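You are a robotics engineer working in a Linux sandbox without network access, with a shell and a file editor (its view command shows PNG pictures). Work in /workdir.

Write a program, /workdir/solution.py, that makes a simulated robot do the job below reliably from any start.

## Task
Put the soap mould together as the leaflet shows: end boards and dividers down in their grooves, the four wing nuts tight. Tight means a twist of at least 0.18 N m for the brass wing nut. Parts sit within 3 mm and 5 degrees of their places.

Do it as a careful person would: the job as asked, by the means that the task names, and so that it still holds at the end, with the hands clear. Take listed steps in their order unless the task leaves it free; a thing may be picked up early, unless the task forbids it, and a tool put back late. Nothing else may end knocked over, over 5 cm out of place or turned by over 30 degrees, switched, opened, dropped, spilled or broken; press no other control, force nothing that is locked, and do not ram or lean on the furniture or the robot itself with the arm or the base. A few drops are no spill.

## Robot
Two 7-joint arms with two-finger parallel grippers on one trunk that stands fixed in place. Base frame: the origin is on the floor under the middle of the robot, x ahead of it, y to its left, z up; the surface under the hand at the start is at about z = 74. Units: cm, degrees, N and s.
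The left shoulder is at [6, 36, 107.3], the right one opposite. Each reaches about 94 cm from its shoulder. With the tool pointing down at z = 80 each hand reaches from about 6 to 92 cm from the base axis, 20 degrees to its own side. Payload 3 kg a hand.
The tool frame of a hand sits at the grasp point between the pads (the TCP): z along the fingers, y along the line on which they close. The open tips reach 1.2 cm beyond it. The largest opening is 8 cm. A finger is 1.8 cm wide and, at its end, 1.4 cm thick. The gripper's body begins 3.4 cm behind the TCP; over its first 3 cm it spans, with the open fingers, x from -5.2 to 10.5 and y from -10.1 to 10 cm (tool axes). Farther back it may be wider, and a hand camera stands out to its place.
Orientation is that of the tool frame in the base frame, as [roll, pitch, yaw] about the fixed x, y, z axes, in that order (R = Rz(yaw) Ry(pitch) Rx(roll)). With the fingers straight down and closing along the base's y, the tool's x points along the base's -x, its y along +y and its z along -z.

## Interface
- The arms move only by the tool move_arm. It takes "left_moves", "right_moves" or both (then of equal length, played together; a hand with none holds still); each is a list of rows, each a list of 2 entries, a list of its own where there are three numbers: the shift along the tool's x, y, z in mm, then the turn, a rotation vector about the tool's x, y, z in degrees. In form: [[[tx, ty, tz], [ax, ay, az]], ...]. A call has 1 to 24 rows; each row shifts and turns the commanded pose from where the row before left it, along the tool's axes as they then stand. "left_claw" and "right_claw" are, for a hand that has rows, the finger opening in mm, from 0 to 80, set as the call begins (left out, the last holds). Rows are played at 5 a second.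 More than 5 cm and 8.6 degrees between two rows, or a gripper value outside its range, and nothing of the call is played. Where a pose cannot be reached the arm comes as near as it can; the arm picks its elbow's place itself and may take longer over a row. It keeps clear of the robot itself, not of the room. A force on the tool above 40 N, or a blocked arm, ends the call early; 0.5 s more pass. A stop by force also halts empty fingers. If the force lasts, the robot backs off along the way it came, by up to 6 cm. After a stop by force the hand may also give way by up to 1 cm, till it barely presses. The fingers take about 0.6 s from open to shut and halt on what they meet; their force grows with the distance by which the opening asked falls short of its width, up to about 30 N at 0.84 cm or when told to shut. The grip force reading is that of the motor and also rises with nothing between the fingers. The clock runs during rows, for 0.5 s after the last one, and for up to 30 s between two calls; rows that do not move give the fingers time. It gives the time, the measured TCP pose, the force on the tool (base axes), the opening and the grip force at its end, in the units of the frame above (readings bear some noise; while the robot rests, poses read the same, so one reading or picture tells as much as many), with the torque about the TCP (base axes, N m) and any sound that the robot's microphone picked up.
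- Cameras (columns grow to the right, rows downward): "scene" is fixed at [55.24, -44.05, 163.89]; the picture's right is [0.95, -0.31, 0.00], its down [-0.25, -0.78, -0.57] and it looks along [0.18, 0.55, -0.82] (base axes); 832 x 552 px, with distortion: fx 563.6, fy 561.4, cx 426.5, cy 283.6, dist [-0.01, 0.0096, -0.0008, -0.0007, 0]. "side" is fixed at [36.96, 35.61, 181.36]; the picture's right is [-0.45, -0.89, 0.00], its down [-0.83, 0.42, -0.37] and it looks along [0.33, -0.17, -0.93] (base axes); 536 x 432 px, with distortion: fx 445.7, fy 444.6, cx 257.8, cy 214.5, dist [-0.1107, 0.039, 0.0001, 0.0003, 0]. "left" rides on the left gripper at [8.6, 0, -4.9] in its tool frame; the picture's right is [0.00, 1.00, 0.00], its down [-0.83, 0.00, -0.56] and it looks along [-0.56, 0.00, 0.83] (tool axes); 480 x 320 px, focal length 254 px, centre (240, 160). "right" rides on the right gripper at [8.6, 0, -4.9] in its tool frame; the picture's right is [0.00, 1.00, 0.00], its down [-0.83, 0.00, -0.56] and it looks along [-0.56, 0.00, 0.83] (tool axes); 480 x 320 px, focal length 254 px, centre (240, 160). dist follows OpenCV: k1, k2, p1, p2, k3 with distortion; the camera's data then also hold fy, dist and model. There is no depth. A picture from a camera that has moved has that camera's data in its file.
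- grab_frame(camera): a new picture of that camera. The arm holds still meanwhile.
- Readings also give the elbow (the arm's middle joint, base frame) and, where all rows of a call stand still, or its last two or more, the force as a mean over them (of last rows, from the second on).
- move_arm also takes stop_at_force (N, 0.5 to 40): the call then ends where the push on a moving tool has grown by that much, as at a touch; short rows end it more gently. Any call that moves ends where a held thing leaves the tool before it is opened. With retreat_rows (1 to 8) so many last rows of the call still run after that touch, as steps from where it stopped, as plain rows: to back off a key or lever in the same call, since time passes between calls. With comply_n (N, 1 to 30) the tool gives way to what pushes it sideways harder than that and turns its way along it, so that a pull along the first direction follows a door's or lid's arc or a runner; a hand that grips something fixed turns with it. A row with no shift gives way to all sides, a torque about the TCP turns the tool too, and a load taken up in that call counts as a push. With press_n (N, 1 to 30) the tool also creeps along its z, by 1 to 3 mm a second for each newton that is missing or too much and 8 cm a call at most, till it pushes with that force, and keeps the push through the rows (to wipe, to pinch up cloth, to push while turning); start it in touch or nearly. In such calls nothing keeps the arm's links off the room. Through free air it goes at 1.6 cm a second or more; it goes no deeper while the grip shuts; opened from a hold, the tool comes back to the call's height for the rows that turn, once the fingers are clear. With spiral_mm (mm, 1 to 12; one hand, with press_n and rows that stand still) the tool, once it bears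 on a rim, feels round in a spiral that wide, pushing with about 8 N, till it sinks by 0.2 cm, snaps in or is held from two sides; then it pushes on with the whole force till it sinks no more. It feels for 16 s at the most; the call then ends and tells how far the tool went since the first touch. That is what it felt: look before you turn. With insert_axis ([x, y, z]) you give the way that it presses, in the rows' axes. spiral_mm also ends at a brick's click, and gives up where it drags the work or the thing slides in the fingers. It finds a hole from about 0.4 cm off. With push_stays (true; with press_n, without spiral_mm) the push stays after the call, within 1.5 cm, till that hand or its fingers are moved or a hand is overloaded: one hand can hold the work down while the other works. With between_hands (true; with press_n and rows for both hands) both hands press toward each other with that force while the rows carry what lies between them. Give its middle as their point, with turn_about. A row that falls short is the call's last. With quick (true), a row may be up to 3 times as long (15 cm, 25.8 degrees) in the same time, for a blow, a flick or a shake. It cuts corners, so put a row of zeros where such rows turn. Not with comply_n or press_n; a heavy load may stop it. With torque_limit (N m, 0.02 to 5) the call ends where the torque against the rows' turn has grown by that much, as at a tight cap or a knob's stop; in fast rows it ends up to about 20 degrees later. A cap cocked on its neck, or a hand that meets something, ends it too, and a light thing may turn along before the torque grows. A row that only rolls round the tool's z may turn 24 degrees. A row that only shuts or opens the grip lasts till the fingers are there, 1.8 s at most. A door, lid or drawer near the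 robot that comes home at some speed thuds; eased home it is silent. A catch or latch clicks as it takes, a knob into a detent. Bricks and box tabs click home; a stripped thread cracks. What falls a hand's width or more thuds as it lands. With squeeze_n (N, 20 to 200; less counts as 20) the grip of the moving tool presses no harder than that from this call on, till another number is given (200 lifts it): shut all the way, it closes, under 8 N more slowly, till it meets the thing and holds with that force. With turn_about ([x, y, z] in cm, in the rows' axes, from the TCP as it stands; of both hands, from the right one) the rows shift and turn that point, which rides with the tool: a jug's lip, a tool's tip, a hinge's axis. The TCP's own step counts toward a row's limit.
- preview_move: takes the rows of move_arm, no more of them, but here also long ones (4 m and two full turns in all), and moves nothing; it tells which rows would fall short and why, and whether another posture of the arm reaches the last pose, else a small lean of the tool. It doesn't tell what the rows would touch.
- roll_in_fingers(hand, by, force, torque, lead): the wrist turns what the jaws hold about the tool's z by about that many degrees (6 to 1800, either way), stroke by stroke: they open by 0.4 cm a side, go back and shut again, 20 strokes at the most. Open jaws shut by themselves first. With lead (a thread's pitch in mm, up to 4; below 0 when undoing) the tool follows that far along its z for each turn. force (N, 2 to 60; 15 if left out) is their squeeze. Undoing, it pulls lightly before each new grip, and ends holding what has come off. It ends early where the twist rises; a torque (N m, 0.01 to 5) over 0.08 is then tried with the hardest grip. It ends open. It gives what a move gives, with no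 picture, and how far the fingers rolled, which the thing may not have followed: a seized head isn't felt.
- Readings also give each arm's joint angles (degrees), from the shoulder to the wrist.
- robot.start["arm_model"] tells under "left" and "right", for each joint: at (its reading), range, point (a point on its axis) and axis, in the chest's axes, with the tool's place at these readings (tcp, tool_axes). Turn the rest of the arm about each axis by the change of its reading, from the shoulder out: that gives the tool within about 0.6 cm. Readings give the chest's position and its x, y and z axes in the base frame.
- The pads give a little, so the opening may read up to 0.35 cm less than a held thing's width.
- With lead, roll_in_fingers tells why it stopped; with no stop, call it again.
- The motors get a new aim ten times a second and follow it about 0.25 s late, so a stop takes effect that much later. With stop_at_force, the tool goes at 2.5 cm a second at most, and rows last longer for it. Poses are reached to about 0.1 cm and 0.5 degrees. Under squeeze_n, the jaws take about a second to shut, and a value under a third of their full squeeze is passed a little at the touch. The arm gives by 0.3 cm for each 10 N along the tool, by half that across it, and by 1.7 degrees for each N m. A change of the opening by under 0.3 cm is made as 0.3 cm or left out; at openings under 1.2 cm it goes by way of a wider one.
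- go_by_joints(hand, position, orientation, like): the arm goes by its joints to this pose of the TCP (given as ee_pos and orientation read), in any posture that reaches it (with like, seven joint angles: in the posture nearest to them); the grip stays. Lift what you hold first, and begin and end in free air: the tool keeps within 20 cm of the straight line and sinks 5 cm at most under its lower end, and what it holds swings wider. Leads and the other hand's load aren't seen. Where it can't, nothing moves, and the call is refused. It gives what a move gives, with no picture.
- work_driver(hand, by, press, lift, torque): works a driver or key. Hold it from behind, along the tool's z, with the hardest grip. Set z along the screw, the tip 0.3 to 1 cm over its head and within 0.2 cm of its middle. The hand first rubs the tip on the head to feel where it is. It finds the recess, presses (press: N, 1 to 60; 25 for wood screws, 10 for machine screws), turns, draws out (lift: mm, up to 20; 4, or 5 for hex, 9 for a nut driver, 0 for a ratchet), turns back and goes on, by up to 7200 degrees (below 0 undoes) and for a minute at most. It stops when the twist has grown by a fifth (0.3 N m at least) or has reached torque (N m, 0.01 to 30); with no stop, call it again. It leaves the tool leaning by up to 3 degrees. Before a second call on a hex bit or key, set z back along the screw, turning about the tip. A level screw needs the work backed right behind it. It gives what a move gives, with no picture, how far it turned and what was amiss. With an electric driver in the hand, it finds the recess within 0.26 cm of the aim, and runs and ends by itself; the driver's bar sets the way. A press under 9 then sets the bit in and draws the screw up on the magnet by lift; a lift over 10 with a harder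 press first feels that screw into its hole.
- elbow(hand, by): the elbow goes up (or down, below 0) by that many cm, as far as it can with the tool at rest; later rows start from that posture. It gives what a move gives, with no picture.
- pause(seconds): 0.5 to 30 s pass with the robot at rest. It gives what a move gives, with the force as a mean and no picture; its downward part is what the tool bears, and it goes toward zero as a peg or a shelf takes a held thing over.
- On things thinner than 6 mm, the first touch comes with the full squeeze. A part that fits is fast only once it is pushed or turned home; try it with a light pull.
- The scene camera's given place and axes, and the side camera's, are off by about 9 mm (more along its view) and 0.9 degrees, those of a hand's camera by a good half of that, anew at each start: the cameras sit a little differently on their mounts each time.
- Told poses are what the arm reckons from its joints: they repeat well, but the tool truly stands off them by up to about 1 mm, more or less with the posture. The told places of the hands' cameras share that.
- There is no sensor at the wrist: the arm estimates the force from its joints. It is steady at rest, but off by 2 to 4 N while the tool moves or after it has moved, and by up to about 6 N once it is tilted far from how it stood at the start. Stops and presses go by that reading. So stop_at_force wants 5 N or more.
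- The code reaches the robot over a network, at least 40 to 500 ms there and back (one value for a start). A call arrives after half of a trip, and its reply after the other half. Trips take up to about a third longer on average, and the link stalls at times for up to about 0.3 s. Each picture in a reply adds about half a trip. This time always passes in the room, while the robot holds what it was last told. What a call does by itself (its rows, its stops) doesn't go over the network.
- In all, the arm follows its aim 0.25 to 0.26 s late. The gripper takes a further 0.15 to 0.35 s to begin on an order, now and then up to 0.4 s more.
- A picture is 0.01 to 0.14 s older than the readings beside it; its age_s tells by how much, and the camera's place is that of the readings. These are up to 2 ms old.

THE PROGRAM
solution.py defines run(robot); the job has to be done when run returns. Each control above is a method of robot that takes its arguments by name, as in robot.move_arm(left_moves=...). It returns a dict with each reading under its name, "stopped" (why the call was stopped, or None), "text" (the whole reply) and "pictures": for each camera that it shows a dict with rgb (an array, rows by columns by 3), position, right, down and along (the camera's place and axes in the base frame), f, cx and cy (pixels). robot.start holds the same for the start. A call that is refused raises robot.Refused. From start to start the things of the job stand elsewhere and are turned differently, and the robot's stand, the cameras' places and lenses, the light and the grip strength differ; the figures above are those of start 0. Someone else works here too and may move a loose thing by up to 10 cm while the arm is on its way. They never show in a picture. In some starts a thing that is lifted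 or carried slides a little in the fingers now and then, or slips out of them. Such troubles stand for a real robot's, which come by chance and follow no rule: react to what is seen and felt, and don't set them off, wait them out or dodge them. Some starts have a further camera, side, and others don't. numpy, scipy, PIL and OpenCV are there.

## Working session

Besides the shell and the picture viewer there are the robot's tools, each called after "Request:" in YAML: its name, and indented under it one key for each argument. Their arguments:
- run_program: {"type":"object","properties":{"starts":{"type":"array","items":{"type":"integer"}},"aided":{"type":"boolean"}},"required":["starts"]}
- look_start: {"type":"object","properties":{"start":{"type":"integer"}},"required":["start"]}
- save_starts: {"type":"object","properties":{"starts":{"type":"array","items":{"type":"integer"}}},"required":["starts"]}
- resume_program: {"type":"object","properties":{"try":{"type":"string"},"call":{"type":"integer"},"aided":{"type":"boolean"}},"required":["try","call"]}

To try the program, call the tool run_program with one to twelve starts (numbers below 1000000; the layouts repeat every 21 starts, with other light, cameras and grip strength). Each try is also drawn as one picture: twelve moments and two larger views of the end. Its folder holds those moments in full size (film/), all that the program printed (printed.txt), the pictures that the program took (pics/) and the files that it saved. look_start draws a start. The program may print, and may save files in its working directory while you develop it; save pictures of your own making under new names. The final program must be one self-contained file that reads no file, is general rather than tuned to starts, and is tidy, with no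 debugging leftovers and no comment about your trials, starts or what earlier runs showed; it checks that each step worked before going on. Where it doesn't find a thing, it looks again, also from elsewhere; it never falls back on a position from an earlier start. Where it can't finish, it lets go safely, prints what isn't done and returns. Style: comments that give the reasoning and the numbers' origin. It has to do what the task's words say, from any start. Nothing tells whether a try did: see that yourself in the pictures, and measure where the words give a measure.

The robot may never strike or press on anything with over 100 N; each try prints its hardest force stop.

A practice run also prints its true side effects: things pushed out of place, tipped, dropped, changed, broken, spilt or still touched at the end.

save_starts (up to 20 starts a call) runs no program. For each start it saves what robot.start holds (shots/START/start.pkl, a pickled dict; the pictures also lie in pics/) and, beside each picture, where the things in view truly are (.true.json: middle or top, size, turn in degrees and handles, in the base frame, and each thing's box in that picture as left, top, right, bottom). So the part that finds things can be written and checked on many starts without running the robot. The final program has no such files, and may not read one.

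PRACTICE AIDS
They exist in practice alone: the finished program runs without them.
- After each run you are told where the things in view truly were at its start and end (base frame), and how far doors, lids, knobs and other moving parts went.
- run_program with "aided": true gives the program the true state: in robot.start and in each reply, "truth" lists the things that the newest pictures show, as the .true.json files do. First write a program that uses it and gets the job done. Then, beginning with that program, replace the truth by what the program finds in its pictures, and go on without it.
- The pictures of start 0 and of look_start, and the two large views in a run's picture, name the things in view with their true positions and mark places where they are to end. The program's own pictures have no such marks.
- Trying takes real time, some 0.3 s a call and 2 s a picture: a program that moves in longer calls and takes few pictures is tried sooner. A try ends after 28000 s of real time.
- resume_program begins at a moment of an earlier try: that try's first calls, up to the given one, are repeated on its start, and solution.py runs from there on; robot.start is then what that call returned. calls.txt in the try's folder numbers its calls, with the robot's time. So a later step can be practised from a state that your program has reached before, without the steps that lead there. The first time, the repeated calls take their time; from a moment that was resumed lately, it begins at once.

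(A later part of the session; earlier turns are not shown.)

```bash
cd /workdir && wc -l src/*.py && cat src/a_core.py src/b_arm.py
```

```text
  195 src/a_core.py
  150 src/b_arm.py
  189 src/c_view.py
  154 src/d_shapes.py
  150 src/e_find.py
  219 src/f_bench.py
  165 src/g_plan.py
  212 src/h_job.py
  411 src/i_job.py
 1845 total
"""Puts the soap mould together: sides, end boards, dividers, wing nuts.

Lengths are in cm and angles in degrees, in the robot's base frame.
"""
import itertools
from functools import cached_property

import cv2
import numpy as np
from scipy import ndimage, sparse
from scipy.optimize import least_squares
from scipy.sparse.csgraph import dijkstra
from scipy.spatial import ConvexHull
from scipy.spatial.transform import Rotation

# ---------------------------------------------------------------- the parts
# Sizes as measured in rectified close-ups. The mould's own x runs along it.
TABLE = 74.0
BASE_SIZE = (30.0, 13.2, 1.8)
STUD_X, STUD_Y, STUD_RADIUS, STUD_HEIGHT = 12.8, 4.7, 0.4, 7.7
SIDE_SIZE = (28.8, 2.4, 5.2)
HOLE_RADIUS = 0.45
GROOVE_X = (-10.3, -6.0, -2.0, 2.0, 6.0, 10.3)
GROOVE_WIDTH = (1.12, 0.52, 0.52, 0.52, 0.52, 1.12)
GROOVE_DEPTH = 0.5
BLOCK_SIZE = (24.0, 9.0, 2.4)
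SLOT_X = (-10.0, -6.0, -2.0, 2.0, 6.0, 10.0)
SLOT_FLOOR = 0.8
END_SIZE = (1.0, 7.8, 5.2)
DIVIDER_SIZE = (0.4, 7.8, 5.2)
TAB_WIDTH, TAB_HEIGHT = 3.6, 1.8
FLOOR = TABLE + BASE_SIZE[2]
RIM = FLOOR + SIDE_SIZE[2]
STUD_TOP = TABLE + STUD_HEIGHT
# The nut's frame: origin in its bearing face, x along the wings, z up the thread.
WING_TIP = np.array([0.0, 0.0, 1.45])
NUT_SPAN = 3.8
# How it lies, on both wings or on its body and one wing: its axis' lean, its roll, its middle's height.
NUT_RESTS = ((114.0, 0.0, 0.6), (95.0, 12.0, 0.68), (95.0, -12.0, 0.68))
PITCH = 0.125

UP = np.array([0.0, 0.0, 1.0])
STILL = [[0.0, 0.0, 0.0], [0.0, 0.0, 0.0]]


class Failed(Exception):
    """A step did not work; the message says which."""


# ---------------------------------------------------------------- geometry
def unit(v):
    return v / np.maximum(np.linalg.norm(v, axis=-1, keepdims=True), 1e-12)


def wrap(angle, period=360.0):
    return (angle + period / 2) % period - period / 2


def turn(vector):
    return Rotation.from_rotvec(vector, degrees=True).as_matrix()


def turn_vector(R):
    return Rotation.from_matrix(R).as_rotvec(degrees=True)


def heading(v):
    return np.degrees(np.arctan2(v[..., 1], v[..., 0]))


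def down(yaw, tilt=0.0):
    """Fingers down. At yaw 0 the camera is on the robot's side and looks ahead;
    a tilt above 0 swings the fingers toward the camera and so raises it."""
    return turn([0, 0, yaw]) @ np.diag([-1.0, 1.0, -1.0]) @ turn([0, tilt, 0])


class Pose:
    def __init__(self, p=(0.0, 0.0, 0.0), R=np.eye(3)):
        self.p, self.R = np.array(p, float), np.array(R, float)

    @staticmethod
    def flat(x, y, z, yaw):
        return Pose([x, y, z], turn([0, 0, yaw]))

    def __matmul__(self, other):
        return Pose(self.p + self.R @ other.p, self.R @ other.R)

    def __call__(self, points):
        return np.asarray(points, float) @ self.R.T + self.p

    def inverse(self):
        return Pose(-self.R.T @ self.p, self.R.T)

    def shifted(self, by):
        return Pose(self.p + by, self.R)

    def raised(self, by):
        return self.shifted(by * UP)

    def at_height(self, z):
        return self.raised(z - self.p[2])

    @property
    def yaw(self):
        return heading(self.R[:, 0])

    @property
    def lean(self):
        return np.degrees(np.arccos(np.clip(self.R[2, 2], -1, 1)))

    @property
    def tool_lean(self):
        """The rotation vector that swings fingers pointing straight down to where these point."""
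        axis = np.cross(-UP, self.R[:, 2])
        return unit(axis) * np.degrees(np.arctan2(np.linalg.norm(axis), -self.R[2, 2]))

    @property
    def tool_yaw(self):
        """The yaw of `down` that is left once the lean is taken out."""
        x, y = self.R[:, 0], self.R[:, 1]
        return np.degrees(np.arctan2(-x[1] - y[0], y[1] - x[0]))

    def gap(self, other):
        """Distance and angle to another pose."""
        return np.linalg.norm(self.p - other.p), np.linalg.norm(turn_vector(self.R.T @ other.R))


# The hand camera's nominal place in the tool frame; its columns are right, down, along.
MOUNT = Pose([8.6, 0.0, -4.9], [[0, -0.82688, -0.56238], [1, 0, 0], [0, -0.56238, 0.82688]])


# ---------------------------------------------------------------- kinematics
class Kinematics:
    """The arm as robot.start describes it, to judge poses before going there."""

    # Upper arm and forearm add up to 71.9 cm; near that the arm steers poorly.
    WRIST_REACH = 70.6
    # So far from the shoulder the fingers still point straight down, with 1 cm in hand.
    UPRIGHT_REACH = 78.3

    def __init__(self, model, chest):
        self.at = np.array(model['at'])
        self.low, self.high = np.array(model['range']).T + [[6], [-6]]
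        # The wrist stays unflipped and clear of its singular, straight posture.
        self.low[4:6], self.high[4] = (-100, 12), 100
        self.points = chest(model['point'])
        self.axes = unit(np.array(model['axis']) @ chest.R.T)
        self.tool = chest @ Pose(model['tcp'], np.array(model['tool_axes']).T)
        self.shoulder = self.points[0]
        # Which way the first and last joints turn the hand about the vertical; the arms are mirror images.
        self.swing, self.spin = np.sign(self.axes[[0, 6], 2])

    def wrist_angle(self, p, yaw):
        """The last joint's angle for fingers that point down with this yaw."""
        middle = (self.low[6] + self.high[6]) / 2
        return middle + wrap(self.spin * (yaw - heading(p[..., :2] - self.shoulder[:2])) - middle)

    def radius(self, p):
        return np.linalg.norm(p[..., :2] - self.shoulder[:2], axis=-1)

    def reaches_upright(self, p, yaw):
        angle = self.wrist_angle(p, yaw)
        return (self.radius(p) < self.UPRIGHT_REACH) & (angle > self.low[6]) & (angle < self.high[6])

    def forward(self, q):
        R, t = np.tile(np.eye(3), (len(q), 1, 1)), np.zeros((len(q), 3))
        points, axes = [], []
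        for point, axis, angle in zip(self.points, self.axes, (q - self.at).T):
            points.append(R @ point + t)
            axes.append(R @ axis)
            R = R @ turn(angle[:, None] * axis)
            t = points[-1] - R @ point
        return R @ self.tool.p + t, R @ self.tool.R, np.stack(points, 1), np.stack(axes, 1)

    def solve(self, poses):
        """Elbow-up joint angles for each pose, and whether they lie well within the ranges."""
        p, R = np.array([x.p for x in poses]), np.array([x.R for x in poses])
        q = np.tile([0.0, 40.0, 0.0, 95.0, 0.0, 45.0, 0.0], (len(p), 1))
        q[:, 0] = self.swing * heading(p - self.shoulder)
        q[:, 6] = upright = self.wrist_angle(p, np.array([x.tool_yaw for x in poses]))
        for _ in range(20):
            tcp, axes_now, points, axes = self.forward(q)
            error = np.c_[p - tcp, 30 * np.radians(turn_vector(R @ axes_now.transpose(0, 2, 1)))]
            size = np.linalg.norm(error, axis=1)
            J = np.concatenate([np.cross(axes, tcp[:, None] - points), 30 * axes], 2)
            J[:, 2] = 0
            step = error * np.minimum(1, 15 / np.maximum(size, 1e-9))[:, None]
            dq = J @ np.linalg.solve(J.transpose(0, 2, 1) @ J + 2 * np.eye(6), step[..., None])
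            q = q + np.degrees(dq[..., 0])
        stretch = np.linalg.norm(points[:, 4] - self.shoulder, axis=1)
        inside = ((q > self.low) & (q < self.high)).all(1) & (upright > self.low[6]) & (upright < self.high[6])
        return q, (size < 0.1) & inside & (stretch < self.WRIST_REACH)

    def reaches(self, poses):
        return self.solve(poses)[1]


# ---------------------------------------------------------------- one arm
# The tallest thing in the work area is a divider in the mould.
SKYLINE = FLOOR + DIVIDER_SIZE[2] + TAB_HEIGHT


def line(start, goal, step=4.5, swing=8.0, twist=None, level=True):
    """Poses along a straight line; `twist` is the whole turn about the vertical.

    With `level` the hand's lean turns with it, so that what it holds stays upright.
    Without, the lean keeps its bearing, which is what keeps far poses within reach.
    """
    twist = wrap(goal.tool_yaw - start.tool_yaw) if twist is None else twist
    carry = twist if level else 0.0
    lean, last_lean = start.tool_lean, turn([0, 0, -carry]) @ goal.tool_lean
    angle = np.hypot(twist, np.linalg.norm(last_lean - lean)) + 0.3 * min(abs(twist), np.linalg.norm(last_lean - lean))
    count = max(1, int(np.ceil(max(np.linalg.norm(goal.p - start.p) / step, angle / swing))))
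    return [Pose(start.p + t * (goal.p - start.p),
                 turn(turn([0, 0, t * carry]) @ (lean + t * (last_lean - lean))) @ down(start.tool_yaw + t * twist))
            for t in np.arange(1, count + 1) / count]


class Arm:
    """Moves one hand. Rows are relative, so the commanded pose is kept here as `aim`."""

    def __init__(self, robot, name):
        self.robot, self.name = robot, name
        start = robot.start
        chest = Pose(start['chest position'], np.array(start['chest axes']).T)
        self.kinematics = Kinematics(start['arm_model'][name], chest)
        self.camera = Camera()
        self.load = self.hold = self.gripped = self.sighted = self.origin = None
        self.bias = np.zeros(3)
        self.read(start)
        self.look()
        self.aim = self.pose

    def read(self, reply):
        name = self.name
        R = Rotation.from_euler('xyz', reply[name + '_orientation'], degrees=True).as_matrix()
        self.told = np.array(reply[name + '_ee_pos'])
        self.pose = Pose(self.told + self.bias, R)
        self.joints = np.array(reply[name + '_joint angles'])
        self.opening = reply[name + '_opening']
        self.force = np.array(reply[name + '_contact_force'])
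        self.torque = np.array(reply[name + '_wrist_torque'])
        self.stopped = reply['stopped']

    def look(self):
        """A picture. Its camera data give the tool's pose more finely than the readings do."""
        picture = self.robot.grab_frame(camera=self.name)['pictures'][self.name]
        view = View(picture, self.camera, self.opening)
        self.pose = view.tool
        self.bias += 0.3 * (view.tool.p - self.told - self.bias)
        return view

    def play(self, poses, claw=None, **options):
        """One row for each pose. Returns False if the robot ended the rows early."""
        if claw is not None:
            options[self.name + '_claw'] = 10.0 * claw
        for first in range(0, len(poses), 24):
            rows = []
            for pose in poses[first:first + 24]:
                step = self.aim.inverse() @ pose
                # The robot takes shifts in tenths of a mm; what is rounded off goes into the next row.
                shift, angles = np.round(10 * step.p, 1), np.round(turn_vector(step.R), 2)
                rows.append([shift.tolist(), angles.tolist()])
                self.aim = self.aim @ Pose(shift / 10, turn(angles))
            self.read(self.robot.move_arm(**{self.name + '_moves': rows}, **options))
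            if self.stopped:
                self.aim = self.pose
                return False
        return True

    def move(self, goal, step=4.5, swing=8.0, settle=0, **options):
        return self.play(line(self.aim, goal, step, swing) + [goal] * settle, **options)

    def roll(self, angle):
        """About the fingers' own axis, for which a row may be 24 degrees long."""
        count = int(abs(angle) / 23) + 1
        return self.play([self.aim @ Pose(R=turn([0, 0, angle * min(k + 1, count) / count])) for k in range(count + 1)])

    def first_yaw(self, p):
        """The yaw, over p, from which the wrist has its whole range left for tightening."""
        arm = self.kinematics
        return heading(p - arm.shoulder) + max(arm.spin * arm.low[6], arm.spin * arm.high[6]) - 4

    def turn_left(self):
        """How much farther the wrist can turn the tightening way."""
        arm = self.kinematics
        return arm.spin * self.joints[6] - min(arm.spin * arm.low[6], arm.spin * arm.high[6])

    def screw(self, axis, angle, sink=0.0, **options):
        """Clockwise about the vertical through a point."""
        count = int(np.ceil(angle / 8))
        return self.play([Pose(axis - sink * t * UP, turn([0, 0, -angle * t])) @ self.aim.shifted(-axis)
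                          for t in np.arange(1, count + 1) / count], **options)

    def twist_to(self, goal):
        """The turn about the vertical that gets there without passing the wrist's end stop."""
        arm = self.kinematics
        ends = [arm.spin * arm.wrist_angle(x.p, x.tool_yaw) + heading(x.p - arm.shoulder) for x in (self.aim, goal)]
        return ends[1] - ends[0]

    def clear_height(self):
        """The TCP's height at which the fingers and their load pass 1 cm over everything."""
        if self.load is None:
            return SKYLINE + 3.0
        lowest = np.concatenate([self.aim(solid) for solid in self.load.solids()])[:, 2].min()
        return SKYLINE + max(2.5, self.aim.p[2] - lowest + 1.0)

    def travel(self, goal, height=None, claw=None):
        """Up to a clear height, across, and straight down."""
        height = height or self.clear_height()
        start, end = (x.at_height(max(x.p[2], height)) for x in (self.aim, goal))
        poses = line(self.aim, start, 2.5) if start.p[2] > self.aim.p[2] + 0.01 else []
        poses += line(start, end, twist=self.twist_to(goal), level=self.load is not None and self.load.shape is not NUT)
        if end.p[2] > goal.p[2] + 0.01:
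            poses += [end] + line(end, goal, 2.5)
        self.play(poses + [goal], claw)
        if (np.array(self.pose.gap(goal)) > [1.5, 3.0]).any():
            self.aim = self.pose
            raise Failed(f'the {self.name} arm did not get to {np.round(goal.p, 1)}: {self.stopped}')
        # After a stop `aim` is only as good as a reading, and a slight twist in it adds up over a long
        # way. In free air the tool stands within 1.2 mm of its true aim, which tells that error.
        shift, angles = self.pose.p - self.aim.p, turn_vector(self.pose.R @ self.aim.R.T)
        if np.linalg.norm(shift) > 0.12:
            self.aim = Pose(self.pose.p, turn(0.5 * angles) @ self.aim.R)

    def grip(self, opening, rows=4):
        self.play([self.aim] * rows, claw=opening)
        return self.opening

    @property
    def astray(self):
        """Whether the elbow has drifted so far that a shoulder joint may come to its end."""
        return self.joints[1] < 0 or abs(self.joints[2]) > 40

    def park(self):
        """Out of the other arm's way, with the elbow up and the upper arm leaning forward."""
        place = Pose([62.0, 56.0 * np.sign(self.kinematics.shoulder[1]), 100.0], down(0))
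        if self.aim.gap(place)[0] > 0.5:
            top = self.aim.at_height(max(self.aim.p[2], SKYLINE + 9))
            self.play(line(self.aim, top, 2.5) + line(top, place, twist=self.twist_to(place), level=False))
        if self.astray or self.pose.gap(place)[0] > 1.0:
            like = self.kinematics.solve([place])[0][0]
            self.read(self.robot.go_by_joints(hand=self.name, position=place.p.tolist(),
                                              orientation=[180.0, 0.0, 180.0], like=like.tolist()))
            self.aim = place
```

```bash
cd /workdir && cat src/g_plan.py src/h_job.py
```

```text
# ---------------------------------------------------------------- room for the hand
def patch(corner, first, second, spacing):
    """Points over a parallelogram."""
    u, v = (np.linspace(0, 1, int(np.linalg.norm(side) / spacing) + 2) for side in (first, second))
    return (np.array(corner) + u[:, None, None] * first + v[:, None] * second).reshape(-1, 3)


def body_points():
    """The hand behind its fingers, in the tool frame, 3 mm larger than it measures in pictures."""
    angle = np.arange(0, 2 * np.pi, 0.3)
    wrist = [np.c_[5.5 * np.cos(angle), 5.5 * np.sin(angle), 0 * angle - back] for back in (11, 15, 20, 25)]
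    outline = [(-2.0, -3.1, 10.6), (2.0, -3.1, 10.6), (3.4, -4.8, 10.6), (9.9, -4.8, 4.6), (11.2, -6.7, 4.6),
               (-2.0, -3.1, 10.6), (-3.4, -4.8, 10.6), (-2.8, -4.4, 2.1), (-5.4, -4.4, 2.1), (-5.5, -8.0, 2.1)]
    faces = [patch([x0, -min(y0, y1), z0], [x1 - x0, 0, z1 - z0], [0, 2 * min(y0, y1), 0], 0.9)
             for k, ((x0, z0, y0), (x1, z1, y1)) in enumerate(zip(outline, outline[1:])) if k != 4]
    return np.concatenate(wrist + faces)


BODY = body_points()


def hand_points(opening):
    outline = [(0.0, 1.25), (1.4, 1.25), (1.55, -0.6), (3.4, -3.4)]
    faces = [patch([-0.9, side * (opening / 2 + y0), z0], [0, side * (y1 - y0), z1 - z0], [1.8, 0, 0], 0.5)
             for side in (1, -1) for (y0, z0), (y1, z1) in zip(outline, outline[1:])]
    return np.concatenate(faces + [BODY])


class Relief:
    """How high things stand over each cell of the table; they count 3 mm wider than they are."""

    def __init__(self, bench, without=()):
        self.grid = bench.fine
        heights = np.float32(bench.backdrop)
        solids = [solid for thing in bench.scene() if thing not in without for solid in thing.solids()]
        for solid in sorted(solids, key=lambda solid: solid[:, 2].max()):
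            cv2.fillConvexPoly(heights, cv2.convexHull(self.grid.cells(solid)[:, ::-1].copy()), solid[:, 2].max())
        self.heights = cv2.dilate(heights, cv2.getStructuringElement(cv2.MORPH_ELLIPSE, (3, 3)))
        self.room = ndimage.distance_transform_edt(self.heights < TABLE + 0.1) * self.grid.cell

    def at(self, values, points):
        return values[tuple(np.moveaxis(self.grid.cells(points), -1, 0))]

    def admits(self, poses, opening):
        """Whether the hand can come straight down to each pose."""
        points = hand_points(opening)
        placed = np.array([pose(points) for pose in poses])
        return (placed[..., 2] > self.at(self.heights, placed) - 0.02).all(1)


# ---------------------------------------------------------------- a route for the base
def on_base(states, local):
    """Where a point of the base lies when the base has this x, y and yaw."""
    x, y, yaw = np.moveaxis(np.asarray(states), -1, 0)
    c, s = np.cos(np.radians(yaw)), np.sin(np.radians(yaw))
    return np.stack([x + c * local[0] - s * local[1], y + s * local[0] + c * local[1]], -1)


def base_distance(states, xy):
    """How far a place lies from the base in each of these states."""
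    local = on_base(states * [0, 0, -1], np.moveaxis(xy[..., :2] - states[..., :2], -1, 0))
    return np.linalg.norm(np.maximum(np.abs(local) - np.array(BASE_SIZE[:2]) / 2, 0), axis=-1)


def spare_reach(states, task):
    """By how much the hands, with their fingers straight down, reach all their points."""
    return Kinematics.UPRIGHT_REACH - np.maximum.reduce([arm.kinematics.radius(on_base(states, p)) for arm, p in task])


class BaseRoute:
    """Slides the base, in thought, to where the hands reach their work on it.

    A state is the base's x, y and yaw. A task lists pairs of an arm and a point of the base for it to reach.
    """

    TURN = 4.0

    def __init__(self, bench, arms):
        self.bench, self.arms = bench, arms
        self.here = bench.state
        self.nuts = [nut.middle for nut in bench.loose(NUT)]
        self.relief = Relief(bench, bench.mould() + bench.loose(NUT))

    def gaps(self, states):
        """From the base's rim to the nearest big thing, to the table's edge and to the nearest nut."""
        half = np.array(BASE_SIZE[:2]) / 2
        rim = [half * [t, s] for s in (-1, 1) for t in np.linspace(-1, 1, 25)]
        rim += [half * [s, t] for s in (-1, 1) for t in np.linspace(-1, 1, 11)]
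        room, edge, nuts = np.full((3,) + states.shape[:-1], 20.0)
        for point in rim:
            xy = on_base(states, point)
            room, edge = np.minimum(room, self.relief.at(self.relief.room, xy)), np.minimum(edge, self.bench.inside(xy))
        for nut in self.nuts:
            nuts = np.minimum(nuts, base_distance(states, nut) - NUT_SPAN / 2)
        return room, edge, nuts

    @staticmethod
    def price(room, edge, nuts):
        """What a cm of the way costs: more through a narrow gap, or where a nut has to be put aside first."""
        return 1 + 8 * ramp(room, 2.5, 0.5) + 2 * ramp(nuts, 1.5, 0.3) + 100 * ramp(np.minimum(room, edge), 0.5, -0.5)

    def steered(self, tasks, grips):
        """The cheapest route with one of these firm grips, as (arm, grip, states); the first task counts most."""
        steps = np.arange(-34, 9), np.arange(-26, 27), np.arange(-120, 121, self.TURN)
        offsets = np.stack(np.meshgrid(*steps, indexing='ij'), -1)
        states, away = self.here + offsets, np.abs(offsets / [1, 1, self.TURN]).max(-1)
        room, edge, nuts = self.gaps(states)
        price = self.price(room, edge, nuts)
        # Reach to spare and room around the mould are worth a longer way.
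        lack = sum(weight * np.maximum(1.0 - spare, 0) + 6 * np.maximum(3.0 - spare, 0)
                   for weight, spare in zip((200, 60), (spare_reach(states, task) for task in tasks)))
        lack += 6 * np.maximum(4 - room, 0) + 8 * np.maximum(3 - edge, 0) + np.maximum(6 - nuts, 0) + 5 * price
        # From a tight spot the first steps may have to be tight too.
        free = (np.minimum(room, edge) > 0.5) | (away <= 4)
        routes = []
        for arm, grip in itertools.product(self.arms, grips):
            hand = on_base(states, grip.pose.p)
            usable = free & arm.kinematics.reaches_upright(hand, states[..., 2] + grip.pose.tool_yaw)
            if usable[away == 0]:
                cost, before = self.costs(usable, price, (away == 0)[usable].argmax())
                total = cost + lack[usable]
                nodes = [total.argmin()]
                while before[nodes[-1]] >= 0:
                    nodes.append(before[nodes[-1]])
                # The steps of the grid are smoothed out.
                path = ndimage.uniform_filter1d(np.pad(states[usable][nodes[::-1]], [(1, 1), (0, 0)], 'edge'), 3, axis=0)
                routes.append((total.min(), arm, grip, path))
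        return min(routes, key=lambda route: route[0])[1:] if routes else None

    def costs(self, usable, price, start):
        """The cost of getting to each usable state, and the state before it."""
        number = np.where(usable, usable.cumsum().reshape(usable.shape) - 1, -1)
        links = []
        for step in itertools.product((-1, 0, 1), repeat=3):
            others = ndimage.shift(number, step, order=0, cval=-1)
            both = usable & (others >= 0)
            # A turn counts as the way of a point 10 cm from the middle.
            length = np.linalg.norm(np.multiply(step, [1, 1, 10 * np.radians(self.TURN)]))
            links.append((number[both], others[both], length * price[both]))
        rows, columns, lengths = map(np.concatenate, zip(*links))
        return dijkstra(sparse.csr_matrix((lengths, (rows, columns))), indices=start, return_predecessors=True)

    def trailing(self, handle, shift):
        """The states that the base goes through when one point of it is dragged along a line.

        It turns like a trailer; its feet rub at about 13.5 cm from its middle.
        """
        path, step = [self.here], shift / 8
        for _ in range(8):
            lever = on_base(path[-1], handle) - path[-1][:2]
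            angle = (lever[0] * step[1] - lever[1] * step[0]) / (13.5 ** 2 + lever @ lever)
            path.append(path[-1] + [*(step + angle * lever[::-1] * [1, -1]), np.degrees(angle)])

    def dragged(self, task):
        """Pulls of 6 cm by a stud, as (stud, states), those first that bring the task nearest."""
        pulls = [(stud, self.trailing(stud, shift)) for stud in STUDS for shift in circle(0, 0, 6.0)]
        paths = np.array([path for _, path in pulls])
        gain = spare_reach(paths[:, -1], task) - spare_reach(self.here, task)
        # A far stud wants a leaning hand.
        lean = [max(0, -max(spare_reach(self.here, [(arm, stud)]) for arm in self.arms)) for stud, _ in pulls]
        merit = gain - 0.3 * self.price(*self.gaps(paths[:, 1:])).mean(1) - 0.2 * np.array(lean)
        return [pulls[k] for k in np.argsort(-merit) if gain[k] > 0.5 and merit[k] > -6]


# ---------------------------------------------------------------- handling
def between_pads(pose):
    """The pose in the tool frame once the pads have centred a thing and turned it square to them."""
    axis = pose.R[:, np.abs(pose.R[1]).argmax()]
    pose = Pose(R=turn(np.degrees(np.cross(axis * np.sign(axis[1]), [0, 1, 0])))) @ pose
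    return pose.shifted([0, -pose.p[1], 0])


def resting(shape, xy, R, level=TABLE):
    """The pose, turned by R, at which a shape's middle is over xy and its lowest point at that level."""
    lowest = (np.concatenate(shape.corners) @ R[2]).min()
    return Pose(np.append(xy - (R @ (shape.low + shape.high))[:2] / 2, level - lowest), R)


def skimming(point, yaw, tilt):
    """The tool's pose that has a low point between the pads, the fingertips 0.8 mm over the table."""
    R = down(yaw, tilt)
    height = TABLE + 0.08 - 1.25 * R[2, 2] + 0.9 * abs(R[2, 0])
    # The more the hand leans, the nearer the point has to be to the pads' lower corner.
    x = -0.6 * np.clip(tilt / 30, -1, 1)
    return Pose(point - R @ [x, 0, (point[2] - height - x * R[2, 0]) / R[2, 2]], R)


class Grip:
    """The tool's pose in a thing's frame, and the thing's width between the pads."""

    def __init__(self, pose, width, play=0.6, spread=0.0):
        self.pose, self.width, self.spread = pose, width, spread
        # Under 1.2 cm the fingers go by way of a wider opening.
        self.opening = min(max(width + 2 * play, 1.4), 8.0)

    def holds(self, opening):
        """The pads give, so the opening reads up to 0.35 cm less than the width."""
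        return max(self.width - 0.37 - self.spread, 0.1) < opening < self.width + 0.15 + self.spread


class Hands:
    """Takes, carries and sets down things."""

    def __init__(self, robot):
        self.arms = self.left, self.right = Arm(robot, 'left'), Arm(robot, 'right')
        self.bench = Bench()

    def use(self, arm):
        """The arms work one at a time; the other waits beside the robot."""
        for other in self.arms:
            if other is not arm or arm.astray:
                other.park()
        return arm

    @staticmethod
    def can_come_down(arm, relief, poses, opening):
        """For each pose, whether the arm reaches it and the hand has room on its way down to it."""
        able = relief.admits(poses, opening)
        for rise in (0.0, 9.0):
            if able.any():
                able[able] = arm.kinematics.reaches([pose.raised(rise) for pose in itertools.compress(poses, able)])
        return able

    def choose(self, thing, grips, goals, arms):
        """The first grip, with an arm and a goal, that serves both to take the thing and to put it there."""
        relief = Relief(self.bench, [thing])
        for grip, arm in itertools.product(grips, arms):
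            if self.can_come_down(arm, relief, [thing.pose @ grip.pose], grip.opening)[0]:
                for first in range(0, len(goals), 200):
                    some = goals[first:first + 200]
                    able = self.can_come_down(arm, relief, [goal @ grip.pose for goal in some], grip.opening)
                    if able.any():
                        return arm, grip, some[able.argmax()]
        return None

    def sees(self, arm, things, freedom=STANDING, view=None):
        """Fits things to a new picture; someone may have moved them since they were last seen."""
        poses = [thing.pose for thing in things]
        if fit(things, [view or arm.look()], self.bench.scene(arm.name), freedom, SEARCHING[1:]) > FOUND:
            return True
        for thing, pose in zip(things, poses):
            thing.pose = pose
        return False

    def relook(self, arm, things, freedom=STANDING, view=None):
        if not self.sees(arm, things, freedom, view):
            raise Failed(f'the {things[0].shape.name} is not where it was')

    def lower(self, arm, goal):
        """Straight to a pose that should be free, feeling for what may be in the way."""
        arm.move(goal, step=0.5, settle=1, stop_at_force=10)
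        if arm.pose.gap(goal)[0] > 0.3:
            raise Failed(f'the {arm.name} hand met something at {np.round(arm.pose.p, 1)}')

    def close_on(self, arm, things, grip):
        """Grips the first of some things that stand together."""
        thing = things[0]
        # From 6 cm up the camera sees the thing ahead of the fingers.
        self.use(arm).travel((thing.pose @ grip.pose).raised(6), claw=grip.opening)
        view = arm.look()
        if thing.racked:
            self.relook(arm, self.bench.rack(), view=view)
        self.relook(arm, things, view=view)
        goal = thing.pose @ grip.pose
        arm.move(goal.raised(4))
        self.lower(arm, goal)
        arm.hold = grip
        if not grip.holds(arm.grip(0, rows=6)):
            raise Failed(f'the fingers missed the {thing.shape.name}')

    def take(self, arm, thing, grip):
        self.close_on(arm, [thing], grip)
        view = arm.look()
        held = view.tool.inverse() @ thing.pose
        arm.load, arm.origin = thing, thing.pose
        thing.pose = arm.gripped = held if grip.spread else between_pads(held)
        thing.holder, thing.racked = arm.name, False
        arm.sighted = self.sight(arm, view, arm.gripped)[0]

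    def sight(self, arm, view, guess):
        """The load's pose in the tool frame as one picture gives it, and the share of edges met."""
        thing = Thing(arm.load.shape, guess)
        thing.holder = arm.name
        scene = [other for other in self.bench.scene(arm.name) if other is not arm.load]
        share = fit([thing], [view], scene, (0.4, 0.03, 0.4, 0.3, 3.0, 0.3), (0.6, 0.3, 0.15, 0.15))
        return thing.pose, share

    def release(self, arm):
        """Lets go and rises till the camera sees the thing."""
        thing = arm.load
        thing.pose = arm.look().tool @ thing.pose
        thing.holder = arm.load = None
        arm.grip(arm.hold.opening)
        arm.hold = None
        arm.move(arm.aim.raised(7), step=2.0)

    def check_load(self, arm, view):
        """Measures how the load lies in the fingers: it can slide between the pads and pivot on them."""
        thing = arm.load
        if not arm.hold.holds(arm.opening):
            raise Failed(f'the {thing.shape.name} slipped out of the fingers')
        sighted, share = self.sight(arm, view, arm.sighted)
        change = sighted @ arm.sighted.inverse()
        corners = arm.gripped(np.concatenate(thing.shape.corners))
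        print('    slid', thing.shape.name, round(share, 2), np.abs(change(corners) - corners).max(0), change.p, turn_vector(change.R))
        if thing.shape is SIDE and np.abs(change(corners) - corners).max() > 0.15:
            arm.gripped, arm.sighted = change @ arm.gripped, sighted
        thing.pose = arm.gripped
        fit([thing], [view], self.bench.scene(arm.name), (0.01, 0.03, 0.01, 0.3, 0.05, 0.3))

    def put_down(self, arm, goal):
        """Sets the load on the table."""
        tool = goal @ arm.hold.pose
        arm.travel(tool.raised(2))
        self.check_load(arm, arm.look())
        self.lower(arm, tool)
        self.release(arm)

    def carry(self, thing, grips, goals):
        """Moves a thing to the first of these places on the table that it can get to; returns the arm, if any."""
        plan = self.choose(thing, grips, goals, self.arms)
        if plan:
            self.take(plan[0], thing, plan[1])
            self.put_down(plan[0], plan[2])
        return plan and plan[0]

    def slide(self, arm, things, grip, poses):
        """Leads the first of some things along the table through these poses; True if they are then seen."""
        self.close_on(arm, things, grip)
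        # The route holds only if no one has moved them meanwhile.
        if (np.array(things[0].pose.gap(poses[0])) < [1.0, 4.0]).all():
            for first in range(1, len(poses), 8):
                arrived = arm.play([pose @ grip.pose for pose in poses[first:first + 8]])
                led = arm.pose @ grip.pose.inverse()
                place_together(things, standing(*led.p[:2], led.yaw))
                if not (arrived and self.sees(arm, things)) or (np.array(things[0].pose.gap(led)) > [1.5, 6.0]).any():
                    break
        arm.grip(grip.opening)
        arm.hold = None
        arm.move(arm.aim.raised(8), step=2.5)
        return self.sees(arm, things)

    def let_go(self):
        """After a mishap: what is still held goes back where it came from, and the hands rise clear."""
        for arm in self.arms:
            arm.aim = arm.look().tool
            if arm.load and arm.hold.holds(arm.opening):
                goal = arm.origin @ arm.load.pose.inverse()
                try:
                    arm.travel(goal.raised(2.5))
                    arm.move(goal, step=0.3, settle=1, stop_at_force=8)
                except Failed as reason:
                    print(f'Letting go here: {reason}.')
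            if arm.load:
                arm.load.holder, arm.load.pose, arm.load = None, arm.origin, None
            if arm.hold:
                arm.grip(arm.hold.opening)
                arm.hold = None
            if arm.aim.p[2] < SKYLINE + 8:
                arm.move(arm.aim.at_height(SKYLINE + 9), step=1.5)

    def line_up(self, arm, place):
        """Brings the load to the pose that `place` gives for each new picture."""
        for _ in range(4):
            view = arm.look()
            self.check_load(arm, view)
            want = place(view) @ arm.load.pose.inverse()
            corners = np.concatenate(arm.load.solids())
            error = np.abs(want(corners) - view.tool(corners)).max(0)
            print('    line_up', error)
            # The arm's own friction leaves about 0.5 mm.
            if (error < [0.07, 0.07, 0.12]).all():
                break
            arm.move(want @ view.tool.inverse() @ arm.aim, settle=1)
```

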